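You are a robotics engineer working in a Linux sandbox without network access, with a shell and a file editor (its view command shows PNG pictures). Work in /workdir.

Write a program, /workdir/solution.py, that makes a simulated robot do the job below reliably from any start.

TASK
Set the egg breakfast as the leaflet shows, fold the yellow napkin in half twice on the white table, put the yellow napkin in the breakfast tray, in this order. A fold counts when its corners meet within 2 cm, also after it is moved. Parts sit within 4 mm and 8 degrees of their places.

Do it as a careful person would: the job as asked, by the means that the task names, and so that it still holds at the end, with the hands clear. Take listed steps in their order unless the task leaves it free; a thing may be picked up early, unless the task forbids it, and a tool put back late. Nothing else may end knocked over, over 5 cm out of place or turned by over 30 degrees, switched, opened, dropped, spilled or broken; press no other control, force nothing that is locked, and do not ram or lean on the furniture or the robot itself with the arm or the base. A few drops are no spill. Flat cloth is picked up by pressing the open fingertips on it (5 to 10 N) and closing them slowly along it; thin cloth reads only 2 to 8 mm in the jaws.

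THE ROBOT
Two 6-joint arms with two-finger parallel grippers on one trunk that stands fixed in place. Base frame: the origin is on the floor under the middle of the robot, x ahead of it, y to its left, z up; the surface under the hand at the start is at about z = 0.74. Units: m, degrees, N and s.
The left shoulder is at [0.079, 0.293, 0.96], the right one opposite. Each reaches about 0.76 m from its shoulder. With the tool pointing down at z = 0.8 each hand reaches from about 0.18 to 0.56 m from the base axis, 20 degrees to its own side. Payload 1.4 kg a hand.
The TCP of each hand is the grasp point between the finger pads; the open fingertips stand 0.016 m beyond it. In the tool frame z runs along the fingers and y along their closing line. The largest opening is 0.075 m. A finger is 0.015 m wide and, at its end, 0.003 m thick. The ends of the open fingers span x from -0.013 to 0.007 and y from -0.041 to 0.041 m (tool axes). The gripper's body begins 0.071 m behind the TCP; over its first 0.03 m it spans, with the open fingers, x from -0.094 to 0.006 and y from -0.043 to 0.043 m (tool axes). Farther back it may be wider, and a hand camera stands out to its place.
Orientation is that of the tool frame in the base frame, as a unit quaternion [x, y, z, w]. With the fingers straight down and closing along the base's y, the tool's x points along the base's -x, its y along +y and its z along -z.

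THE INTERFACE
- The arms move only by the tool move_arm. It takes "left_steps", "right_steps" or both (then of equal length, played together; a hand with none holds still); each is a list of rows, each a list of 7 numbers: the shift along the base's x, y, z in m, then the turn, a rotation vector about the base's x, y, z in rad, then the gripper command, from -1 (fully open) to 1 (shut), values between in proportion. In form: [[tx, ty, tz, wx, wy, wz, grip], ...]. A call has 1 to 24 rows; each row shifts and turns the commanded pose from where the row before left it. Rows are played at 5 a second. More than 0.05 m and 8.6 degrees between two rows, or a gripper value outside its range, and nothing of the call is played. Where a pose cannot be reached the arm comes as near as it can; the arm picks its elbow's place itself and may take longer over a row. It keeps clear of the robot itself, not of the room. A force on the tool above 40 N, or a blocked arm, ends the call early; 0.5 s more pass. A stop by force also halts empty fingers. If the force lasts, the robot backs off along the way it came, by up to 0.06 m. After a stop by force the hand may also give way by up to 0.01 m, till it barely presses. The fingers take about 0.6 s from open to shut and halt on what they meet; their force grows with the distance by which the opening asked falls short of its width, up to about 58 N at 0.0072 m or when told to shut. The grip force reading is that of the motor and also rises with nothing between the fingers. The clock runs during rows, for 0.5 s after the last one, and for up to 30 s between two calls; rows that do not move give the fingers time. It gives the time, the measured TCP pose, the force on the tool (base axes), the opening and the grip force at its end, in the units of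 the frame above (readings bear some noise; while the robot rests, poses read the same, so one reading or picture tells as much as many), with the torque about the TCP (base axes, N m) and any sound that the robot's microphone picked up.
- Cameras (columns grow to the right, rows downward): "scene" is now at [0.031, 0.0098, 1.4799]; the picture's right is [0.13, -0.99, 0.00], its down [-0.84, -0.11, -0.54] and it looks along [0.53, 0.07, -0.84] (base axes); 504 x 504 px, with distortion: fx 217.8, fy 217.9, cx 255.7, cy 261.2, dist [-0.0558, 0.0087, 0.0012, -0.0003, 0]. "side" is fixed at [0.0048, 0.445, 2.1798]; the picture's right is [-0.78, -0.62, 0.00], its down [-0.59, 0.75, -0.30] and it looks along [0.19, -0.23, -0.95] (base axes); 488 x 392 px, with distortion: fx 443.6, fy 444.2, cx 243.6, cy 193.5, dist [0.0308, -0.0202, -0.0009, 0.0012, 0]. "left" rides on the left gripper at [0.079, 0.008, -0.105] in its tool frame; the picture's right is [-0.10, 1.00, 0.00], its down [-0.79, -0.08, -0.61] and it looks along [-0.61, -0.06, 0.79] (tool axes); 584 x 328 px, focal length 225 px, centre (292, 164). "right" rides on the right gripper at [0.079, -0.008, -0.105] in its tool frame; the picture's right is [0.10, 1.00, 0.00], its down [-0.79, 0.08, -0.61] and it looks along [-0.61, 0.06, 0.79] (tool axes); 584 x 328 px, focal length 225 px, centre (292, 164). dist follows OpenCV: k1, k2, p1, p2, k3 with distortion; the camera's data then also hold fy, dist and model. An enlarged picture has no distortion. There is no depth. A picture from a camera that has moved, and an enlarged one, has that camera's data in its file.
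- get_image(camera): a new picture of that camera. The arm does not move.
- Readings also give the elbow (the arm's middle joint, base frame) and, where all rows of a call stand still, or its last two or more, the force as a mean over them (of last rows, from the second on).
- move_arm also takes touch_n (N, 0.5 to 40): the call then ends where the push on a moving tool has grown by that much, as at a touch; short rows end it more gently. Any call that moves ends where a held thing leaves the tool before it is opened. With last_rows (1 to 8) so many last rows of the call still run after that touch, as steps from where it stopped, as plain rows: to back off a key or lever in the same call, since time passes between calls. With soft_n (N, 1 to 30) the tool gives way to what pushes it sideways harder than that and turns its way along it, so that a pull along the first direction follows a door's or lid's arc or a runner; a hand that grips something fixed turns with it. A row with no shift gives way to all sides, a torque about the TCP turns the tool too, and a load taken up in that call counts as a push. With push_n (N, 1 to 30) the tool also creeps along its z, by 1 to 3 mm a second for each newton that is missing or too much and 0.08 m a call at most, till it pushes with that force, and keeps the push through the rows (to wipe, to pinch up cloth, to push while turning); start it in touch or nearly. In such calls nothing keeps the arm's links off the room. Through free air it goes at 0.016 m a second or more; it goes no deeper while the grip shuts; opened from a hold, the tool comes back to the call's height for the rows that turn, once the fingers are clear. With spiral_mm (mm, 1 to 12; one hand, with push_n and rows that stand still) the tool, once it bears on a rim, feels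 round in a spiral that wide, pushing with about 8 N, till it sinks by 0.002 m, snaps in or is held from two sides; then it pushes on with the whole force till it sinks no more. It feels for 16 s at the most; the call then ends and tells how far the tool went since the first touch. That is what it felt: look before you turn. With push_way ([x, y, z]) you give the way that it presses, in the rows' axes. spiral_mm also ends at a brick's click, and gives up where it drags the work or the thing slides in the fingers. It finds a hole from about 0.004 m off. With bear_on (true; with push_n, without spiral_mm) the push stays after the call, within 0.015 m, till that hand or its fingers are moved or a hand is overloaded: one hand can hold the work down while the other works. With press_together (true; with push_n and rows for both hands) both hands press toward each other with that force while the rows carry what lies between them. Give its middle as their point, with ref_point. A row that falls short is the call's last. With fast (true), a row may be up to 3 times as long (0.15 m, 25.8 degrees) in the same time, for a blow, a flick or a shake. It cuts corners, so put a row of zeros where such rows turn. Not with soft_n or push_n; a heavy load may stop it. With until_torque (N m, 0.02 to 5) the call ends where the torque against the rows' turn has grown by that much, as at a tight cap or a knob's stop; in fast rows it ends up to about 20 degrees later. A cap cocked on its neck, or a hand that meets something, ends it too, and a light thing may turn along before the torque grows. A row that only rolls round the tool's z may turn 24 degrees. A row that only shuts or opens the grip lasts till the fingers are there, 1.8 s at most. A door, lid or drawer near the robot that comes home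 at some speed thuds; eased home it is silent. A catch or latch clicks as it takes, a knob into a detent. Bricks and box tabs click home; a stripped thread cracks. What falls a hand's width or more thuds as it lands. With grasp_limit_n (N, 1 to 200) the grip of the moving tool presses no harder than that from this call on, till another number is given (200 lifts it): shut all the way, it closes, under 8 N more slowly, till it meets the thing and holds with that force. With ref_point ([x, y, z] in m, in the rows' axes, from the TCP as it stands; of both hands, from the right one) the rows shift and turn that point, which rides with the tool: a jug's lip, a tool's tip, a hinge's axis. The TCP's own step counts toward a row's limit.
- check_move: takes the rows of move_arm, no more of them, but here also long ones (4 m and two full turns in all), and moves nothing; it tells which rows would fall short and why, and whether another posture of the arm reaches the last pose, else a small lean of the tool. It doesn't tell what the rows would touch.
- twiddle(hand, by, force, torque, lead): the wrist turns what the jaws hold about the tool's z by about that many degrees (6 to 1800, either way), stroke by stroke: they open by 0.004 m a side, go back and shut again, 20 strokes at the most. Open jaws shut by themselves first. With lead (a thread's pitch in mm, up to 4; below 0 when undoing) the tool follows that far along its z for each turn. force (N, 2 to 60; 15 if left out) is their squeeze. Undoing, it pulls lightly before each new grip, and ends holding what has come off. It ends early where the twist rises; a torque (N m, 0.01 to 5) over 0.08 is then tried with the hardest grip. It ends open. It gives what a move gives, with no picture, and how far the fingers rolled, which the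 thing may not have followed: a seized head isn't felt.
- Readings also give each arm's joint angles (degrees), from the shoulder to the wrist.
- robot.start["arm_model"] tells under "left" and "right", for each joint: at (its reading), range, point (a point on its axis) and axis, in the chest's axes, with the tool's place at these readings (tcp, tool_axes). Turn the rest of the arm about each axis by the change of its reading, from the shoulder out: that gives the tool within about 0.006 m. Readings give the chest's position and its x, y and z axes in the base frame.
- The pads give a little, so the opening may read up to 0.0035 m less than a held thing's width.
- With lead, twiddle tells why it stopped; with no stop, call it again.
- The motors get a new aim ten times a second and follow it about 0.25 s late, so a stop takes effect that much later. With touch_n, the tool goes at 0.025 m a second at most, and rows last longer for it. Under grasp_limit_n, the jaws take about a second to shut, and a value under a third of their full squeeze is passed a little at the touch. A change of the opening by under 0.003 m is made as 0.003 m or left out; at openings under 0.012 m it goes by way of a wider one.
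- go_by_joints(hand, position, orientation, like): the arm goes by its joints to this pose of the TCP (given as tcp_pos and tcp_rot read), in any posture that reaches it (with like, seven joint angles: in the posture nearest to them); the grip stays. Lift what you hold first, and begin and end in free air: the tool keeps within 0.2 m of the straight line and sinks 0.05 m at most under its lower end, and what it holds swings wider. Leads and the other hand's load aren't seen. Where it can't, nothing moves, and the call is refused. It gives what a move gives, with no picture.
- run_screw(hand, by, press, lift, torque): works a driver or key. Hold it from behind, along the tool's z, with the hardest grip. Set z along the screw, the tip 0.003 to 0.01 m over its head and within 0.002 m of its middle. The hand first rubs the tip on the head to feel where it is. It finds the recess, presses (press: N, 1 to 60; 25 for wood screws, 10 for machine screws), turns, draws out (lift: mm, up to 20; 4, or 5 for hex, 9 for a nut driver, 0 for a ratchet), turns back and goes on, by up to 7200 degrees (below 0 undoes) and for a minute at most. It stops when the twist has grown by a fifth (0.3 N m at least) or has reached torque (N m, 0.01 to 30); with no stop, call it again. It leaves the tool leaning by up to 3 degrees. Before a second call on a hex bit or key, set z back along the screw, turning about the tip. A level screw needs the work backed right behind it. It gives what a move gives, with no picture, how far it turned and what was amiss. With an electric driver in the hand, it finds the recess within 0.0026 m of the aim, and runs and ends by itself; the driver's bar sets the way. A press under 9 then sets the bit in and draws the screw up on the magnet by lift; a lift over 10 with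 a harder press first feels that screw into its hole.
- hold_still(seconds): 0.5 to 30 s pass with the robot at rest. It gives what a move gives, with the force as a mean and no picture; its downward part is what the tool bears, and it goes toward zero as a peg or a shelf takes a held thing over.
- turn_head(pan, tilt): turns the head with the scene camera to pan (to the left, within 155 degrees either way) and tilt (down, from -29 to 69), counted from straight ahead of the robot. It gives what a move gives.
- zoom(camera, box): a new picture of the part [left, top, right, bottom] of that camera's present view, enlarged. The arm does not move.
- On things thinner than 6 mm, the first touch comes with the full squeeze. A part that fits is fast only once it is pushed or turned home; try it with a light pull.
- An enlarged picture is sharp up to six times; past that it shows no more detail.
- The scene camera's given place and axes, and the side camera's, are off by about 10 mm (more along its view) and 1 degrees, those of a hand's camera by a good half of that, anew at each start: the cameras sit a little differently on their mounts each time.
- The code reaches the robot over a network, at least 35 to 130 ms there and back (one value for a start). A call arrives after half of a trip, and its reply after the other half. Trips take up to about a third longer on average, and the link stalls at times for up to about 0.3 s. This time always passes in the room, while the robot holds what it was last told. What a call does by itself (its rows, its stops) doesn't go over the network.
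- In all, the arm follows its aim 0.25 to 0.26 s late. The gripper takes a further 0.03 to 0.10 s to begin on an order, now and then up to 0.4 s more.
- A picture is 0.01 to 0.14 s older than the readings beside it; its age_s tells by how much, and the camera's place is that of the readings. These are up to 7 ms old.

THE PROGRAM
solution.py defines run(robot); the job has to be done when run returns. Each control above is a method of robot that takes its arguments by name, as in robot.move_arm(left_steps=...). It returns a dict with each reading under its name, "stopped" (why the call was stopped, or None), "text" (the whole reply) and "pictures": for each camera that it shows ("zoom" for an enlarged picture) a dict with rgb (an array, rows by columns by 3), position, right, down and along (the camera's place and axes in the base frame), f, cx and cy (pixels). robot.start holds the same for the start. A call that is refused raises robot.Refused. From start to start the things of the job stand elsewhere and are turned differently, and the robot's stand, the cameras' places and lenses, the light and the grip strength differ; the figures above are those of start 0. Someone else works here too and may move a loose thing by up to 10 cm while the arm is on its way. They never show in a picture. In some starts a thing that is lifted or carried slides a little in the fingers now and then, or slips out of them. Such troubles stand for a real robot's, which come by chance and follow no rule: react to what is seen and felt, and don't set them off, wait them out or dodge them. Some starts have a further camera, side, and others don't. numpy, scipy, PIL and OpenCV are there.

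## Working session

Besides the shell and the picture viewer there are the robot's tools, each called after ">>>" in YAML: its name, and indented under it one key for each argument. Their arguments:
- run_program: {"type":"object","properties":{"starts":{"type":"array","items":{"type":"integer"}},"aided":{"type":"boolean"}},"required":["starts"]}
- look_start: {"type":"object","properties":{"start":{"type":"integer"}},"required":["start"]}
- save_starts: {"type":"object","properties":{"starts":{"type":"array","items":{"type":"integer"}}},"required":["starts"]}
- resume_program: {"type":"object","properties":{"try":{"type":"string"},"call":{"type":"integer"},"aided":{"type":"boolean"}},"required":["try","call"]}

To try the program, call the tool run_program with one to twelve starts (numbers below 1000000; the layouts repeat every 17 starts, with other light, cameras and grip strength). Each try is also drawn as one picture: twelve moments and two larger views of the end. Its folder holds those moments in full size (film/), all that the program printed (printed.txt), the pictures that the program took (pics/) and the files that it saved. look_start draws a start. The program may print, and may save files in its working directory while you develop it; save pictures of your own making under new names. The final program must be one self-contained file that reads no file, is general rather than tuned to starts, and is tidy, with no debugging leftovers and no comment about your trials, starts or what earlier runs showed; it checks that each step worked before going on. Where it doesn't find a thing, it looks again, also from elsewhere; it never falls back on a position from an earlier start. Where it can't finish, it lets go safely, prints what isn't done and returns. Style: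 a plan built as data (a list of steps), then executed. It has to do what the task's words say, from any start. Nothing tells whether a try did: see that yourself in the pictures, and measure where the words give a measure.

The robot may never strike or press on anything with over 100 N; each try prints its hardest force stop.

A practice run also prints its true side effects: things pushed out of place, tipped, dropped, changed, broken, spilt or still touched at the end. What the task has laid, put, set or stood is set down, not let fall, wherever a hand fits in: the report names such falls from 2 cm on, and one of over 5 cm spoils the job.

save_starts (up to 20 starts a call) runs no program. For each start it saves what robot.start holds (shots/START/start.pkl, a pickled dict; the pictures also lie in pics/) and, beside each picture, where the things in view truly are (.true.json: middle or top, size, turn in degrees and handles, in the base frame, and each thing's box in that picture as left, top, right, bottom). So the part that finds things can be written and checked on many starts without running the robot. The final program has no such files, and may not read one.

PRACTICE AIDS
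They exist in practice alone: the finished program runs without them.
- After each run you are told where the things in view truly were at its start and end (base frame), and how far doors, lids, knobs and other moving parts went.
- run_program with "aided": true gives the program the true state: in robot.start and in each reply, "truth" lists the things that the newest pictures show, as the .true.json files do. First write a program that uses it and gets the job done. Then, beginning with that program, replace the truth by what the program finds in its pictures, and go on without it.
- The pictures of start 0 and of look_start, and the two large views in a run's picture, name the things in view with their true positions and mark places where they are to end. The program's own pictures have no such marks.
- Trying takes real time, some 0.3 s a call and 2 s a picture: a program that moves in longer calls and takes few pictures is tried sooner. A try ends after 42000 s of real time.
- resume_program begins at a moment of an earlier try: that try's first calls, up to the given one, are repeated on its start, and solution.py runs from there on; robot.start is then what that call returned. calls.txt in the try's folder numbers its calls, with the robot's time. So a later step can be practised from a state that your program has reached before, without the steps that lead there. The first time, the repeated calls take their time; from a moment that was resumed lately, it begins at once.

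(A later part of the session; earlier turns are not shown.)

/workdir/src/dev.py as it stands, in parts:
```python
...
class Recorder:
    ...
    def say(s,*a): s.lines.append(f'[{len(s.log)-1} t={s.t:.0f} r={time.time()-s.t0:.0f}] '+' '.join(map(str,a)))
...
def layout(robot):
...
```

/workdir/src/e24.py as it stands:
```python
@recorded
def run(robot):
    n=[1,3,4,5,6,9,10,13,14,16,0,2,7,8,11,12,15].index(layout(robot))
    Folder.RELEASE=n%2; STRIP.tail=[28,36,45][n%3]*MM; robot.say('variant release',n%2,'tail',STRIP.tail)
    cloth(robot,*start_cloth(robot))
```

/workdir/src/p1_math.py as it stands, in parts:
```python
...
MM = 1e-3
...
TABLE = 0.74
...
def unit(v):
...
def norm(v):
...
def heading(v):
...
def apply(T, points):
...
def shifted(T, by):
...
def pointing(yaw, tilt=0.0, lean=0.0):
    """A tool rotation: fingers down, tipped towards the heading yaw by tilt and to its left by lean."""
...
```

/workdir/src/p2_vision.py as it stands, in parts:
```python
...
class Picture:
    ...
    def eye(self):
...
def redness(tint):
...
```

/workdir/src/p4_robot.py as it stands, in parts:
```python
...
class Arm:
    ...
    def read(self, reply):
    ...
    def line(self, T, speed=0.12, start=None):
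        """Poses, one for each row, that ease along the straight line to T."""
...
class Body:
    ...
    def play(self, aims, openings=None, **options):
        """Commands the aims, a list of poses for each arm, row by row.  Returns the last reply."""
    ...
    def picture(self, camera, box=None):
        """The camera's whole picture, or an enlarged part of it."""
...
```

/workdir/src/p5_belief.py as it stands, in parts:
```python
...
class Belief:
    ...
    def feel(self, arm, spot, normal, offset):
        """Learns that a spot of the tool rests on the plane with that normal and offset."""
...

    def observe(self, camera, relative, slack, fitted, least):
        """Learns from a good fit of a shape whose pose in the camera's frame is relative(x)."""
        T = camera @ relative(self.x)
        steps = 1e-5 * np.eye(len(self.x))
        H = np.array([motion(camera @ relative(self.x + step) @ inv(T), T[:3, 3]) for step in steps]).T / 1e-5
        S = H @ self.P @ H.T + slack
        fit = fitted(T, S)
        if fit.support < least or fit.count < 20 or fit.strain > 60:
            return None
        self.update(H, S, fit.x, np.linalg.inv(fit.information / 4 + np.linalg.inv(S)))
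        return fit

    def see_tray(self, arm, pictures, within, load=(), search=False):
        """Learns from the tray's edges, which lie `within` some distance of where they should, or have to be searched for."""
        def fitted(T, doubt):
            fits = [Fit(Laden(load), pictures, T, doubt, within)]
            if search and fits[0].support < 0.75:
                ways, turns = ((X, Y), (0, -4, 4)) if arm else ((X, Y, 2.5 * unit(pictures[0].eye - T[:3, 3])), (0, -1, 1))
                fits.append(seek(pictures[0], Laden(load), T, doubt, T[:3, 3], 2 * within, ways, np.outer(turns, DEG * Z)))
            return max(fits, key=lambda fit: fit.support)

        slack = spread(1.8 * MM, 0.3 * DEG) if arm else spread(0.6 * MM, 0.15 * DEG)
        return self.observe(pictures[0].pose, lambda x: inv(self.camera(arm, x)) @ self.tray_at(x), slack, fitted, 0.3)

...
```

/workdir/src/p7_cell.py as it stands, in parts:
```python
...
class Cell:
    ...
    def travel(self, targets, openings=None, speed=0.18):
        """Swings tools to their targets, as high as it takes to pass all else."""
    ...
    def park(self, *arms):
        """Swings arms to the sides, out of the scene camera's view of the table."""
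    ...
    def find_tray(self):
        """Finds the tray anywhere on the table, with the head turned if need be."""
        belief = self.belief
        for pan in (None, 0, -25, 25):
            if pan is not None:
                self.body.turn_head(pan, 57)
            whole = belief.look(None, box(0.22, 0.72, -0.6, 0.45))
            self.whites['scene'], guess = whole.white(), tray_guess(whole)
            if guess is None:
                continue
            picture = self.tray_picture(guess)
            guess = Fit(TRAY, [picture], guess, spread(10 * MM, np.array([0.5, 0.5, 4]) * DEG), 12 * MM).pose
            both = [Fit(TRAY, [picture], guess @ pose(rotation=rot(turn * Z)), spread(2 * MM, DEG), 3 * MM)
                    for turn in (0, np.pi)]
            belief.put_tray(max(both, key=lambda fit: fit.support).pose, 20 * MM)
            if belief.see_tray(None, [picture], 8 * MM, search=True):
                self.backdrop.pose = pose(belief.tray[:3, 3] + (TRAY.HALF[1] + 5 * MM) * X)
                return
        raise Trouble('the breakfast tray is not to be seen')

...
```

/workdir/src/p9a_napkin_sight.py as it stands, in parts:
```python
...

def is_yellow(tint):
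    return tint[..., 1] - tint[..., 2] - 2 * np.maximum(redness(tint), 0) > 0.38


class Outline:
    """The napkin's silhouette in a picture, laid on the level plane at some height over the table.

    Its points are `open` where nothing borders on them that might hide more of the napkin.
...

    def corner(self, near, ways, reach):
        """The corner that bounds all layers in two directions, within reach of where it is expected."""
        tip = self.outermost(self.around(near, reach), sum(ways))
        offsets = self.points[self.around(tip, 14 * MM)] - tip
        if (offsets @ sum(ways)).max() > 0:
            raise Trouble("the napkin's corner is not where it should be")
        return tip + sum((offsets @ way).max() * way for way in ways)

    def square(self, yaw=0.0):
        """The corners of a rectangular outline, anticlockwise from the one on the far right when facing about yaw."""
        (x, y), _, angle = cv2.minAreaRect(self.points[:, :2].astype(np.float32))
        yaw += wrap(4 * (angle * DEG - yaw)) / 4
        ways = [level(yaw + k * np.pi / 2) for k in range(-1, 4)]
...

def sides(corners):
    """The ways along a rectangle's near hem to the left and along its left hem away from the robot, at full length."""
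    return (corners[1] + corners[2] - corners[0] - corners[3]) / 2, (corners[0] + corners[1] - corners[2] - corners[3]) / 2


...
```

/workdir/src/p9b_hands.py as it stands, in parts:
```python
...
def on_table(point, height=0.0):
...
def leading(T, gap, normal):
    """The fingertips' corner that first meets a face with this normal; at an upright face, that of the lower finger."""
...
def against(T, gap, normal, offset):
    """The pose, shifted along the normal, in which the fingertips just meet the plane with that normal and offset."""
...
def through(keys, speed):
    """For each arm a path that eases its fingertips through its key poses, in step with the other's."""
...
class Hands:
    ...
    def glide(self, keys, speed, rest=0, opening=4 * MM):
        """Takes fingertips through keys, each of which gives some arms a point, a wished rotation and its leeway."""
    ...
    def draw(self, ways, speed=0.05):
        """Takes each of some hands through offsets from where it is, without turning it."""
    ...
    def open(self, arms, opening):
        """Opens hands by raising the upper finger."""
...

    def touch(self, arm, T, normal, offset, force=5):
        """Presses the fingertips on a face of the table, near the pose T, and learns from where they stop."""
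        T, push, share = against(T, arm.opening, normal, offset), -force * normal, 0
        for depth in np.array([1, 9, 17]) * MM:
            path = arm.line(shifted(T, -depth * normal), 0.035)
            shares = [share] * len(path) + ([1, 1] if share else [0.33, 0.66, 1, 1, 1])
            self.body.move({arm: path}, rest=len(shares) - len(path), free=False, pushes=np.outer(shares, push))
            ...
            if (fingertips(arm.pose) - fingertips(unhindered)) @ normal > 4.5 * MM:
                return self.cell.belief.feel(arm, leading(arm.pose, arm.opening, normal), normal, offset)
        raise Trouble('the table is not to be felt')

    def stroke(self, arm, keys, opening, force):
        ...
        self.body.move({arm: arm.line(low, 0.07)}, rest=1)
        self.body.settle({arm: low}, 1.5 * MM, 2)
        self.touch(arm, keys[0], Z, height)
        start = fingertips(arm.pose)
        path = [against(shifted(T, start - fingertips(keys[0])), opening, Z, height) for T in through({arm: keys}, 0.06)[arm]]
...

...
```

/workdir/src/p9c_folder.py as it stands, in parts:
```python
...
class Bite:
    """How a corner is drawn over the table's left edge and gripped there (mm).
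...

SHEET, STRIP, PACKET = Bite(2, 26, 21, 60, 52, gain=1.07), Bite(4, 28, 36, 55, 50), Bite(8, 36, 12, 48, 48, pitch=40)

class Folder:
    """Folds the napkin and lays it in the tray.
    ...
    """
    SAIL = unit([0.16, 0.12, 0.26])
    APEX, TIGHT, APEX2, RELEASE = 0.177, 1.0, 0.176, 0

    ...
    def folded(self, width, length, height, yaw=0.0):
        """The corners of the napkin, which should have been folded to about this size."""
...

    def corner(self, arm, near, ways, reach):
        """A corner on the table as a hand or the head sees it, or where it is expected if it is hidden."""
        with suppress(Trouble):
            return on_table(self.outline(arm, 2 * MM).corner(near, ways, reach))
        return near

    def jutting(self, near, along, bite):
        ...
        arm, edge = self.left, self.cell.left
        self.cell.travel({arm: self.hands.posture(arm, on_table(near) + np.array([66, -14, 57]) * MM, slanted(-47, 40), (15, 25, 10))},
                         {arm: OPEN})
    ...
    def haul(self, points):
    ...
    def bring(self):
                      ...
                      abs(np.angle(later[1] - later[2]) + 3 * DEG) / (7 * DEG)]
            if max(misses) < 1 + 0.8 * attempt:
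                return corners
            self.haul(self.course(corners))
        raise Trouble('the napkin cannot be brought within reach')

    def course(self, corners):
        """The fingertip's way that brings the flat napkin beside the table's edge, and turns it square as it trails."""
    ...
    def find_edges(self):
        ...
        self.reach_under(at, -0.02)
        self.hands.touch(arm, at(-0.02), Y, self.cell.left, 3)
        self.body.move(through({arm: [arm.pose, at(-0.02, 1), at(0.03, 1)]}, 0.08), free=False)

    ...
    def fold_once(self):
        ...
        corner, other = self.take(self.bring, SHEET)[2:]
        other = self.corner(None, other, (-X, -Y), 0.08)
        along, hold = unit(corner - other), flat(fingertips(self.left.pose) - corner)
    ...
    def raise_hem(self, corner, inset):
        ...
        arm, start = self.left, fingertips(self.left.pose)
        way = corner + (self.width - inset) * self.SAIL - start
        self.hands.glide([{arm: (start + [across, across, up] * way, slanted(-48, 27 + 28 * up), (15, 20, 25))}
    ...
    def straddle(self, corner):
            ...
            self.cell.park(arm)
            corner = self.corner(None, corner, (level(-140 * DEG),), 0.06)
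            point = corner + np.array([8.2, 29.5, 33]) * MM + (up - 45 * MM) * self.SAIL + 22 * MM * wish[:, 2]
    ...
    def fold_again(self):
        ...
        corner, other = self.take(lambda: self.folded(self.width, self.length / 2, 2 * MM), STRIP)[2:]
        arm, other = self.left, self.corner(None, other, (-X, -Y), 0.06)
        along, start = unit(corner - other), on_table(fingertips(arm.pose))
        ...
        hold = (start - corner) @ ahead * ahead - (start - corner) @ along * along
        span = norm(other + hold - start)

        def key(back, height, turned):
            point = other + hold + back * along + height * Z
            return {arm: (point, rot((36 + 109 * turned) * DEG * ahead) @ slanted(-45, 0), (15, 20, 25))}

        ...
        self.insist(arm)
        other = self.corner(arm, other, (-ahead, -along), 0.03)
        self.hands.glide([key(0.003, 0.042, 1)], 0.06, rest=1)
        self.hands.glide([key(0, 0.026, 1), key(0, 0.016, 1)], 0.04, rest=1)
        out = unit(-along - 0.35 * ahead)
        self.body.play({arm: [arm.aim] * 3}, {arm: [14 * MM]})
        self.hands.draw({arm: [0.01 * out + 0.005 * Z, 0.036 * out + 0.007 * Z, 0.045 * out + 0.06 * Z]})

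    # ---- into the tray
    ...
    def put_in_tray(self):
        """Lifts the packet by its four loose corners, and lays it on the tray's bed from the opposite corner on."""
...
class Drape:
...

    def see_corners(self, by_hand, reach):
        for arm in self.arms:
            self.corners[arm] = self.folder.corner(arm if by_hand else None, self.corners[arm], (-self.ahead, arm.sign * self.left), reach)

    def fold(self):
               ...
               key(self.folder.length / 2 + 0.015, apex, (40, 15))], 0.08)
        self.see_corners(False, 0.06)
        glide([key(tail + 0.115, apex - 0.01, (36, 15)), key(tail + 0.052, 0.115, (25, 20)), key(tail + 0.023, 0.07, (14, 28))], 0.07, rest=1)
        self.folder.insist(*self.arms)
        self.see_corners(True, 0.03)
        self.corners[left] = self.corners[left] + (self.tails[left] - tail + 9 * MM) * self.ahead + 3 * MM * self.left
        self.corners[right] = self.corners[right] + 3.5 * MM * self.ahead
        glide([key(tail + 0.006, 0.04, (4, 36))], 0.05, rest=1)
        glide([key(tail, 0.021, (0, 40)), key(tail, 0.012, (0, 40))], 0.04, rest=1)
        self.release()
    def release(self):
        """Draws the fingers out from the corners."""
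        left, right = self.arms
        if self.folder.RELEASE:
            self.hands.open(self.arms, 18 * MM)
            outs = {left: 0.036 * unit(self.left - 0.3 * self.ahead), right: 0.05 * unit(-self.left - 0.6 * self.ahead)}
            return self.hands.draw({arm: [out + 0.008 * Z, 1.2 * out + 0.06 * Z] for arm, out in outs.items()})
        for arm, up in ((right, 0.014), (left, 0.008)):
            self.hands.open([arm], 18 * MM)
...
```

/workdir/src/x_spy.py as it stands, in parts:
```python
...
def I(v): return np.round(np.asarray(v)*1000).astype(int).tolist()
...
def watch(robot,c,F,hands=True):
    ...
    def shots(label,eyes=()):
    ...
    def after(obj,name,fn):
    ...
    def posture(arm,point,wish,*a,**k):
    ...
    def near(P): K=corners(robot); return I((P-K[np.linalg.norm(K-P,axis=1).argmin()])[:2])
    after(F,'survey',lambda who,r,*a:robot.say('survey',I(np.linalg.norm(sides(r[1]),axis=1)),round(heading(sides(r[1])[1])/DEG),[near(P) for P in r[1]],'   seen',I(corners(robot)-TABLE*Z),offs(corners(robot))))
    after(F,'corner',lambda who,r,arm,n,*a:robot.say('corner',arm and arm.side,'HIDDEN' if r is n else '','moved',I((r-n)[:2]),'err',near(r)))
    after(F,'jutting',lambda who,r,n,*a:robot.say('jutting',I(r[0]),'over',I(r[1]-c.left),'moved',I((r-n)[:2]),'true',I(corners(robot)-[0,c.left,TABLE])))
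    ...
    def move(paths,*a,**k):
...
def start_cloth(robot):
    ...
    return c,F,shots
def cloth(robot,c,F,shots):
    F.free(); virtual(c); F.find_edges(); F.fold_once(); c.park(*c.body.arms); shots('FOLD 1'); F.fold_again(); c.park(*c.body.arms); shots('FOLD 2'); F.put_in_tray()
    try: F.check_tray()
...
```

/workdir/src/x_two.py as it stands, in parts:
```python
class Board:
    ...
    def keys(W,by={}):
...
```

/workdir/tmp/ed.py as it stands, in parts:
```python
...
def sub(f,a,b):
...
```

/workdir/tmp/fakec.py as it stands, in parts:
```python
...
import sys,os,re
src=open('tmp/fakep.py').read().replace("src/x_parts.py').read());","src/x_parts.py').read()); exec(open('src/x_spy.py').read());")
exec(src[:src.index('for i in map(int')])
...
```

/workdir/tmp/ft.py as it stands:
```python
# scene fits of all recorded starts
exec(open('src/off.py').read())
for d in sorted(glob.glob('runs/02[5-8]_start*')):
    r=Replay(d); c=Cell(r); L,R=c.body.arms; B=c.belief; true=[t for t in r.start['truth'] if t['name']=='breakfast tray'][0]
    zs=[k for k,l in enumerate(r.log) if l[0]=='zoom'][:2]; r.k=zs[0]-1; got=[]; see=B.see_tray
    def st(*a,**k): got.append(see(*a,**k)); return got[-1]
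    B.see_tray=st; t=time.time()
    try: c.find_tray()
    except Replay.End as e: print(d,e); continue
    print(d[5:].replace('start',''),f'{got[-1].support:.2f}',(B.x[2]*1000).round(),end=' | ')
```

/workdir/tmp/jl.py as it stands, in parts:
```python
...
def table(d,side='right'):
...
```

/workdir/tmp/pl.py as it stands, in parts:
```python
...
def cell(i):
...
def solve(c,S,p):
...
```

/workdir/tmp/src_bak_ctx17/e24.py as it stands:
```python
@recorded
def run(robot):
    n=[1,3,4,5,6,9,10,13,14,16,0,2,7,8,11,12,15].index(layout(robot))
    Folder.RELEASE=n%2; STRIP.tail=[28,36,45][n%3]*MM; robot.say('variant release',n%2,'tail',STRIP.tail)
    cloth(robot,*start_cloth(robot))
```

```bash
cd /workdir && grep -n "is_wood" src/p*.py; sed -n 112,140p src/p2_vision.py; cat tmp/ed.py; ls shots | wc -l
```

```text
src/p2_vision.py:133:def is_wood(tint):
src/p6_find.py:9:    wood = (is_wood(sample(picture.channels, pixels) - picture.white()) & picture.shows(pixels)).astype(np.float32)
    return gated(step, -np.minimum(step[..., 0], step[..., 1]) / 0.3)


# A tint is a pixel's channels less those of the white table.

def redness(tint):
    return tint[..., 2] - 0.17 * tint[..., 1]


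def is_blue(tint):
    return tint[..., 1] < -0.2


def is_brown(tint):
    return (tint[..., 1] > 0.35) & (redness(tint) > 0.14)


def is_golden(tint):
    return (tint[..., 1] > 0.25) & (np.abs(redness(tint) - 0.07) < 0.06)


def is_wood(tint):
    return (tint[..., 1] > 0.3) & (redness(tint) > 0.05)


def is_dark(tint):
    return (np.abs(tint[..., 1] - 0.15) < 0.45) & (tint[..., 0] < -0.9)


import glob
P={int(f[5]):f for f in glob.glob('src/p[0-9]_*.py')}
def sub(f,a,b):
    f=P.get(f,f); s=open(f).read(); assert s.count(a)==1,(f,a,s.count(a)); open(f,'w').write(s.replace(a,b))
17
```

```bash
cd /workdir && cp -r src tmp/src_bak_ctx18 && cat > tmp/e1.py <<'E'
exec(open('tmp/ed.py').read())
A,B,C='src/p9a_napkin_sight.py','src/p9b_hands.py','src/p9c_folder.py'
sub(A,'''def is_yellow(tint):
    return tint[..., 1] - tint[..., 2] - 2 * np.maximum(redness(tint), 0) > 0.38


''','')
sub(2,'''def is_wood(tint):
    return (tint[..., 1] > 0.3) & (redness(tint) > 0.05)
''','''def is_yellow(tint):
    return tint[..., 1] - tint[..., 2] - 2 * np.maximum(redness(tint), 0) > 0.38


def is_wood(tint):
    return (tint[..., 1] > 0.3) & ~is_yellow(tint)
''')
sub(5,"slack, fitted, 0.3)","slack, fitted, least)")
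sub(5,"load=(), search=False):","load=(), search=False, least=0.3):")
sub(7,"8 * MM, search=True):\n                self.back","8 * MM, search=True, least=0.5):\n                self.back")
# touch
sub(B,'''    def touch(self, arm, T, normal, offset, force=5):
        """Presses the fingertips on a face of the table, near the pose T, and learns from where they stop."""
        T, push, share = against(T, arm.opening, normal, offset), -force * normal, 0
        for depth in np.array([1, 9, 17]) * MM:
''','''    def touch(self, arm, T, normal, offset, force=5, margin=0.0):
        """Feels, near the pose T and from a margin before it, for a face of the table.  Returns the tool's spot that meets it."""
        T, push, share = against(T, arm.opening, normal, offset), -force * normal, 0
        for depth in np.arange(MM - margin, 20 * MM, 8 * MM):
''')
sub(B,"return self.cell.belief.feel(arm, leading(arm.pose, arm.opening, normal), normal, offset)","return leading(arm.pose, arm.opening, normal)")
sub(B,"        self.touch(arm, keys[0], Z, height)\n","        self.cell.belief.feel(arm, self.touch(arm, keys[0], Z, height), Z, height)\n")
sub(C,'''        self.hands.touch(arm, at(-0.02), Y, self.cell.left, 3)
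''','''        spot = self.hands.touch(arm, at(-0.02), Y, self.cell.left, 3, 8 * MM)
        felt = apply(arm.pose, spot)[1]
        self.cell.left = np.clip(self.cell.left, felt - 7 * MM, felt + 7 * MM)
        self.belief.feel(arm, spot, Y, self.cell.left)
''')
sub(C,"np.array([66, -14, 57]) * MM","np.array([24, -14, 57]) * MM")
sub(C,'''            if max(misses) < 1 + 0.8 * attempt:
                return corners
            self.haul(self.course(corners))
''','''            course = self.course(corners)
            if max(misses) < 1 + 0.8 * attempt or norm(course[-1] - course[0]) < 8 * MM:
                return corners
            self.haul(course)
''')
sub(C,"SAIL = unit([0.16, 0.12, 0.26])","SAIL = unit([0.145, 0.11, 0.275])")
sub(C,"(self.width - inset) * self.SAIL - start","(self.width - inset + 3 * MM) * self.SAIL - start")
sub(C,"Bite(2, 26, 21, 60, 52, gain=1.07), Bite(4, 28, 36, 55, 50), Bite(8, 36, 12, 48, 48, pitch=40)","Bite(2, 25, 21, 60, 52, gain=1.07), Bite(4, 26, 25, 55, 50), Bite(8, 34, 12, 48, 48, pitch=40)")
# triangulation
sub(A,'''def sides(corners):''','''class Fix:
    """Where a corner lies for one hand, from that hand's lines of sight to it.  Its height takes up the error in the hand's own."""

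    def __init__(self, guess):
        self.weight = np.diag(1 / np.array([12 * MM, 12 * MM, 7 * MM]) ** 2)
        self.point = on_table(guess, MM)

    def add(self, eye, seen):
        weight = (np.eye(3) - np.outer(unit(seen - eye), unit(seen - eye))) / MM ** 2
        self.weight = self.weight + weight
        self.point = self.point + np.linalg.solve(self.weight, weight @ (eye - self.point))


def sides(corners):''')
sub(C,'''    def corner(self, arm, near, ways, reach):
        """A corner on the table as a hand or the head sees it, or where it is expected if it is hidden."""
        with suppress(Trouble):
            return on_table(self.outline(arm, 2 * MM).corner(near, ways, reach))
        return near
''','''    def corner(self, near, ways, reach):
        """A corner on the table as the head sees it, or where it is expected if it is hidden."""
        with suppress(Trouble):
            return on_table(self.outline(None, 2 * MM).corner(near, ways, reach))
        return near

    def sight(self, arm, fix, ways, reach):
        """Betters a hand's fix of a corner from where that hand is now, unless the corner is hidden from there."""
        with suppress(Trouble):
            outline = self.outline(arm, fix.point[2] - TABLE)
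            fix.add(outline.picture.eye, outline.corner(fix.point, ways, reach))
''')
sub(C,"self.corner(None, other, (-X, -Y), 0.08)","self.corner(other, (-X, -Y), 0.08)")
sub(C,"self.corner(None, corner, (level","self.corner(corner, (level")
sub(C,"self.corner(None, other, (-X, -Y), 0.06)","self.corner(other, (-X, -Y), 0.06)")
sub(C,'''        span = norm(other + hold - start)

        def key(back, height, turned):
            point = other + hold + back * along + height * Z
''','''        span, fix = norm(other + hold - start), Fix(other)

        def key(back, height, turned):
            point = fix.point + hold + back * along + height * Z
''')
sub(C,'''        other = self.corner(arm, other, (-ahead, -along), 0.03)
        self.hands.glide([key(0.003, 0.042, 1)], 0.06, rest=1)
        self.hands.glide([key(0, 0.026, 1), key(0, 0.016, 1)], 0.04, rest=1)
        out = unit(-along - 0.35 * ahead)
        self.body.play({arm: [arm.aim] * 3}, {arm: [14 * MM]})
        self.hands.draw({arm: [0.01 * out + 0.005 * Z, 0.036 * out + 0.007 * Z, 0.045 * out + 0.06 * Z]})
''','''        self.sight(arm, fix, (-ahead, -along), 0.04)
        self.hands.glide([key(0.003, 0.04, 1)], 0.06, rest=1)
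        self.sight(arm, fix, (-ahead, -along), 0.02)
        self.hands.glide([key(0, 0.024, 1), key(0, 0.013, 1)], 0.04, rest=1)
        out = unit(-along - 0.35 * ahead)
        self.body.play({arm: [arm.aim] * 3}, {arm: [self.RELEASE]})
        self.hands.draw({arm: [0.01 * out + 0.003 * Z, 0.036 * out + 0.004 * Z, 0.045 * out + 0.06 * Z]})

    def smooth(self):
        """Strokes the packet's loose corners flat, from within."""
        corners = on_table(self.folded(self.width / 2, self.length / 2, 3 * MM, self.yaw))
        arm, tip, inward = self.left, corners[2], unit(corners[0] - corners[2])
        T = self.hands.posture(arm, tip + 0.016 * inward + 5 * MM * Z, pointing(heading(tip - arm.base)), (12, 12, 60), [0.05 * inward + 0.06 * Z])
        self.cell.travel({arm: shifted(T, 0.05 * inward + 0.06 * Z)}, {arm: 0})
        self.body.move(through({arm: [arm.target, shifted(T, 0.05 * inward + 0.012 * Z), shifted(T, 0.005 * Z)]}, 0.06), free=False)
        self.hands.touch(arm, T, Z, TABLE + 5 * MM, 3)
        self.body.move({arm: arm.line(shifted(arm.pose, 0.06 * Z), 0.06, arm.pose)}, free=False)
''')
sub(C,"APEX, TIGHT, APEX2, RELEASE = 0.177, 1.0, 0.176, 0","APEX, TIGHT, APEX2, RELEASE = 0.177, 1.0, 0.176, 0.014")
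sub(C,'''    def see_corners(self, by_hand, reach):
        for arm in self.arms:
            self.corners[arm] = self.folder.corner(arm if by_hand else None, self.corners[arm], (-self.ahead, arm.sign * self.left), reach)
''','''    def sight(self, fixes, reach):
        """Has each hand see the corner under it, and aims beside that by as much as its own will shift on release."""
        left, right = self.arms
        beside = {left: (self.tails[left] - self.tails[right] + 9 * MM) * self.ahead + 3 * MM * self.left, right: 3.5 * MM * self.ahead}
        for arm, fix in fixes.items():
            self.folder.sight(arm, fix, (-self.ahead, arm.sign * self.left), reach)
            self.corners[arm] = fix.point + beside[arm]
''')
sub(C,'''        self.see_corners(False, 0.06)
''','''        self.corners = {arm: self.folder.corner(near, (-self.ahead, arm.sign * self.left), 0.06) for arm, near in self.corners.items()}
        fixes = {arm: Fix(corner) for arm, corner in self.corners.items()}
''')
sub(C,'''        self.see_corners(True, 0.03)
        self.corners[left] = self.corners[left] + (self.tails[left] - tail + 9 * MM) * self.ahead + 3 * MM * self.left
        self.corners[right] = self.corners[right] + 3.5 * MM * self.ahead
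        glide([key(tail + 0.006, 0.04, (4, 36))], 0.05, rest=1)
''','''        self.sight(fixes, 0.03)
        glide([key(tail + 0.006, 0.04, (4, 36))], 0.05, rest=1)
        self.sight(fixes, 0.015)
''')
sub(C,'''        if self.folder.RELEASE:
            self.hands.open(self.arms, 18 * MM)
            outs = {left: 0.036 * unit(self.left - 0.3 * self.ahead), right: 0.05 * unit(-self.left - 0.6 * self.ahead)}
            return self.hands.draw({arm: [out + 0.008 * Z, 1.2 * out + 0.06 * Z] for arm, out in outs.items()})
''','')
# spy
S='src/x_spy.py'
sub(S,"after(F,'corner',lambda who,r,arm,n,*a:robot.say('corner',arm and arm.side,'HIDDEN' if r is n else '','moved',I((r-n)[:2]),'err',near(r)))",
"""after(F,'corner',lambda who,r,n,*a:robot.say('corner','HIDDEN' if r is n else '','moved',I((r-n)[:2]),'err',near(r)))
    sight=F.sight
    def sighted(arm,fix,*a): p=fix.point; sight(arm,fix,*a); robot.say('sight',arm.side,'HIDDEN' if p is fix.point else '','moved',I(fix.point-p),'err',near(fix.point),'z',I(fix.point[2]-TABLE))
    F.sight=sighted""")
sub(S,"shots('FOLD 2'); F.put_in_tray()","shots('FOLD 2',[]); far(robot,c)\n    if F.PAT: F.smooth(); c.park(*c.body.arms); shots('PATTED')\n    F.put_in_tray()")
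sub(S,"def cloth(robot","def far(robot,c): pass\ndef cloth(robot")
open('src/e24.py','w').write('''@recorded
def run(robot):
    n=[1,3,4,5,6,9,10,13,14,16,0,2,7,8,11,12,15].index(layout(robot))
    STRIP.tail=[16,24,32][n%3]*MM; Folder.RELEASE=[14,9][n//3%2]*MM; Folder.PAT=n%2==0; robot.say('variant tail',I(STRIP.tail),'release',I(Folder.RELEASE),'pat',Folder.PAT)
    cloth(robot,*start_cloth(robot))
''')
E
python3 tmp/e1.py && ./build.sh src/x_spy.py src/e24.py && cat src/off.py | head -30; cat tmp/fakec.py
```

```text
duplicates: []
2687 solution.py
# offline helpers
import glob, json, pickle, sys, time
exec(''.join(open(f).read() for f in sorted(glob.glob('/workdir/src/p[0-9]*.py'))))
np.set_printoptions(precision=2,suppress=True,linewidth=220,legacy='1.25')
def loadd(f):
    d=json.load(open(f.replace('.png','.json'))); d['rgb']=cv2.imread(f)[...,::-1].copy(); return d
def load(f): return Picture(loadd(f))
def draw(p,P,col=(255,0,255),k=1,im=None):
    im=cv2.resize(p.rgb,None,fx=k,fy=k,interpolation=cv2.INTER_CUBIC) if im is None else im
    P=P[p.depth(P)>0.01]
    for u in (p.project(P)+.5)*k-.5:
        if 0<=u[0]<im.shape[1]-2 and 0<=u[1]<im.shape[0]-2: x,y=int(u[0]+.5),int(u[1]+.5); im[y:y+2,x:x+2]=col
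    return im
def overlay(p,shape,T,col=(255,0,255),k=1,im=None):
    return draw(p,apply(T,np.vstack([e for e,_ in shape.edges(apply(inv(T),p.eye),p.f)])[:,:3]),col,k,im)
def grid(ims,cols,f='tmp/m.png',scale=1):
    h=max(i.shape[0] for i in ims); w=max(i.shape[1] for i in ims); rows=-(-len(ims)//cols)
    M=np.zeros((rows*h,cols*w,3),np.uint8)
    for k,i in enumerate(ims): M[k//cols*h:k//cols*h+i.shape[0],k%cols*w:k%cols*w+i.shape[1]]=i
    cv2.imwrite(f,cv2.resize(M,None,fx=scale,fy=scale,interpolation=cv2.INTER_AREA)[...,::-1])
class Replay:
    """Plays back a run's replies."""
    class Refused(Exception): pass
    class End(BaseException): pass
    def __init__(s,d,strict=False):
        s.d=d; s.log=pickle.load(open(d+'/log.pkl','rb')); s.k=0; s.strict=strict
        files=sorted(glob.glob(d+'/pics/*.png')); nums=sorted({int(f.split('/')[-1].split('_')[0]) for f in files})
        ks=[k for k,l in enumerate(s.log) if l[2].get('pictures')]
        s.num=dict(zip(ks,nums)) if len(ks)==len(nums) else dict(zip(ks[::-1],nums[::-1])); s.start=s.reply(0)
    def reply(s,k):
# dry run of the cloth code: ideal kinematics, a rigid napkin
import sys,os,re
src=open('tmp/fakep.py').read().replace("src/x_parts.py').read());","src/x_parts.py').read()); exec(open('src/x_spy.py').read());")
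exec(src[:src.index('for i in map(int')])
WIDTH[0]=.002
def find_tray(s):
    s.belief.put_tray(true_pose(s.body.robot.truth['breakfast tray'][0])); s.backdrop.pose=pose(s.belief.tray[:3,3]+.177*X); s.whites['scene']=np.zeros(3)
Cell.find_tray=find_tray; Cell.calibrate=lambda *a:3
def setK(s,K): s.body.robot.truth['yellow napkin'][0]['own_corners']=np.array(K).tolist()
class O: picture=None
Folder.survey=lambda s,h=0,yaw=0:(s.cell.park(*s.body.arms),(O,s.Q.copy()))[1]
Folder.corner=lambda s,arm,near,*a:s.Q[3] if near[2]<1 and norm(s.Q[3]-near)<.05 and sys._getframe(2).f_code.co_name in('fold_once','straddle') else near
jut=Folder.jutting
def jutting(s,near,along,bite):
    try: jut(s,near,along,bite)
    except Trouble as e:
        if 'seen' not in str(e): raise
    return s.Q[2].copy()
def outline(*a): raise Trouble('not seen')
Folder.jutting=jutting; Folder.outline=outline; Folder.check_tray=lambda s:None
def table_edge(p,w,start,way,along): top=ROBOT[0].truth['white table'][0]['top']; return top[1]+.708 if way[1] else .35-top[0]
ROBOT=[0]; init=Folder.__init__
def __init__(s,c): init(s,c); s.Q=on_table(corners(c.body.robot)); s.hands.F=s; ROBOT[0]=c.body.robot
Folder.__init__=__init__
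Hands.touch=lambda s,arm,T,n,o,force=5:s.body.move({arm:arm.line(against(T,arm.opening,n,o))})
st=Hands.stroke
def stroke(s,arm,keys,opening,force):
    r=st(s,arm,keys,opening,force); Q=s.F.Q; P=np.array([fingertips(T) for T in through({arm:keys},.03)[arm]]); p=fingertips(keys[0])
    w=swerve(complex_of(p-Q.mean(0)),complex_of(P.T))*(norm(Q[1]-Q[2])>.3)+(rotvec(keys[-1]@inv(keys[0]))[2] if opening else 0)
    s.F.Q=(Q-p)@rot(w*Z).T+P[-1]; setK(s,s.F.Q); return r
Hands.stroke=stroke
rel=Drape.release
def release(s):
    rel(s); a,b=(s.corners[k] for k in s.arms); s.folder.Q=np.array([b+.175*s.ahead,a+.175*s.ahead,a,b])
Drape.release=release
fa=Folder.fold_again
def fold_again(s):
    fa(s); Q=s.Q; s.Q=np.array([(Q[0]+Q[1])/2,(Q[2]+Q[3])/2,Q[3],Q[0]])
Folder.fold_again=fold_again
Thing0=Thing
for i in map(int,sys.argv[2:]):
    t=time.time(); f=Fake(i); os.chdir('tmp'); run(f); os.chdir('..'); L=open('tmp/log.txt').read().split('\n')
    print('==',i,round(time.time()-t),'s'); print('\n'.join(l[:200] for l in L if not re.search(r'\]     [a-zA-Z]|survey|corner|calib',l) or os.environ.get('ALL')))
```

```bash
cd /workdir && python3 - <<'E'
exec(open('tmp/ed.py').read())
f='tmp/fakec.py'
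sub(f,"Folder.corner=lambda s,arm,near,*a:","Folder.corner=lambda s,near,*a:")
sub(f,"Hands.touch=lambda s,arm,T,n,o,force=5:s.body.move({arm:arm.line(against(T,arm.opening,n,o))})","Hands.touch=lambda s,arm,T,n,o,*a:(s.body.move({arm:arm.line(against(T,arm.opening,n,o))}),leading(arm.pose,arm.opening,n))[1]\nBelief.feel=lambda *a:None")
sub(f,"|survey|corner|calib","|survey|corner|calib|sight|felt")
E
(timeout 500 python3 tmp/fakec.py src/e24.py 1 3 4 5 6 9 > tmp/o1.txt 2>&1 &  timeout 500 python3 tmp/fakec.py src/e24.py 10 13 14 16 7 8 > tmp/o2.txt 2>&1; wait); cat tmp/o1.txt tmp/o2.txt | sed -E 's/^\[([0-9]+) t=[0-9]+ r=[0-9]+\]/\1/' | grep -E "==|J[0-9]|TROUBLE|ENDED|Error|!!|off|File" | cut -c1-150
```

```text
== 1 22 s
== 3 16 s
== 4 15 s
== 5 15 s
== 6 14 s
== 9 9 s
== 10 15 s
== 13 18 s
== 14 15 s
== 16 14 s
== 7 16 s
== 8 21 s
```

```bash
cd /workdir && sed -E 's/^\[([0-9]+) t=[0-9]+ r=[0-9]+\]/\1/' tmp/o1.txt | head -30 | cut -c1-150; python3 tmp/ft.py
```

```text
== 1 22 s
0 variant tail 16 release 14 pat True
6 edges 0 0 
12 stroke [483, 308] [76, 23] did [76, 23] 
19 stroke [390, 450] [0, 44] did [0, 44] 
21 jutting 332 over 31 moved [6, 4] true [[681, -329, 0], [692, 23, 0], [332, 31, 0], [321, -318, 0]]
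26 stroke [396, 502] [0, -7] did [0, -7] 
28 jutting 331 over 23 moved [-1, 0] true [[685, -333, 0], [691, 20, 0], [331, 23, 0], [325, -326, 0]]
32 grip True hold [-21, 14, -8] 
42 straddle 37 [39, -17, -23] 
49 insets [13, 37] tail 21 skew -3
77 stroke [420, 441] [0, 58] did [0, 58] 
79 jutting 363 over 28 moved [0, 0] true [[555, -311, 1], [537, 40, 1], [363, 28, 1], [381, -324, 1]]
83 grip True hold [-16, 19, -7] 
112 stroke [463, 288] [0, 0] did [0, 0] 
120 stroke [440, 341] [0, 152] did [0, 152] 
122 jutting 411 over 36 moved [0, 0] true [[516, -191, 1], [575, -26, 1], [411, 36, 1], [352, -129, 1]]
126 grip True hold [-12, 27, -7] 
143 bed [[-360, 98, -5], [-529, 142, -5], [-577, -27, -5], [-408, -71, -5]]

== 3 16 s
0 variant tail 24 release 14 pat False
6 edges 0 0 
12 stroke [549, 271] [35, 10] did [35, 10] 
19 stroke [390, 400] [0, 45] did [0, 45] 
21 jutting 332 over 31 moved [6, 4] true [[678, -333, 0], [691, 21, 0], [332, 31, 0], [318, -318, 0]]
26 stroke [395, 451] [0, -7] did [0, -7] 
28 jutting 331 over 23 moved [-1, 0] true [[682, -337, 0], [690, 18, 0], [331, 23, 0], [322, -326, 0]]
32 grip True hold [-21, 14, -8] 
42 straddle 37 [39, -17, -23] 
025_68 0.81 -3.0 | 025_69 0.83 8.0 | 025_70 0.75 -13.0 | 025_72 0.76 -1.0 | 025_76 0.82 14.0 | 025_77 0.73 -21.0 | 025_78 0.74 -4.0 | 025_79 0.73 12.0 | 025_81 0.62 3.0 | 025_82 0.60 -13.0 | 025_83 0.71 -9.0 | 025_84 0.76 4.0 | 026_100 0.73 4.0 | 026_101 0.71 -7.0 | 026_85 0.81 -0.0 | 026_87 0.72 -7.0 | 026_88 0.71 -2.0 | 026_89 0.75 7.0 | 026_91 0.75 -15.0 | 026_93 0.84 -4.0 | 026_94 0.71 -10.0 | 026_95 0.73 9.0 | 026_98 0.65 19.0 | 026_99 0.62 -2.0 | 027_102 0.82 10.0 | 027_103 0.76 -18.0 | 027_104 0.70 -14.0 | 027_105 0.77 -15.0 | 027_107 0.75 18.0 | 027_108 0.75 -11.0 | 027_110 0.83 20.0 | 027_111 0.71 -14.0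 | 027_112 0.78 -11.0 | 027_115 0.64 -2.0 | 027_116 0.61 -1.0 | 027_118 0.77 2.0 | 028_119 0.82 5.0 | 028_120 0.81 10.0 | 028_121 0.70 -16.0 | 028_122 0.77 -0.0 | 028_123 0.76 -5.0 | 028_124 0.71 -20.0 | 028_125 0.62 -5.0 | 028_128 0.71 -1.0 | 028_129 0.76 -17.0 | 028_132 0.65 -4.0 | 028_133 0.60 11.0 | 028_135 0.77 -2.0 | 
```

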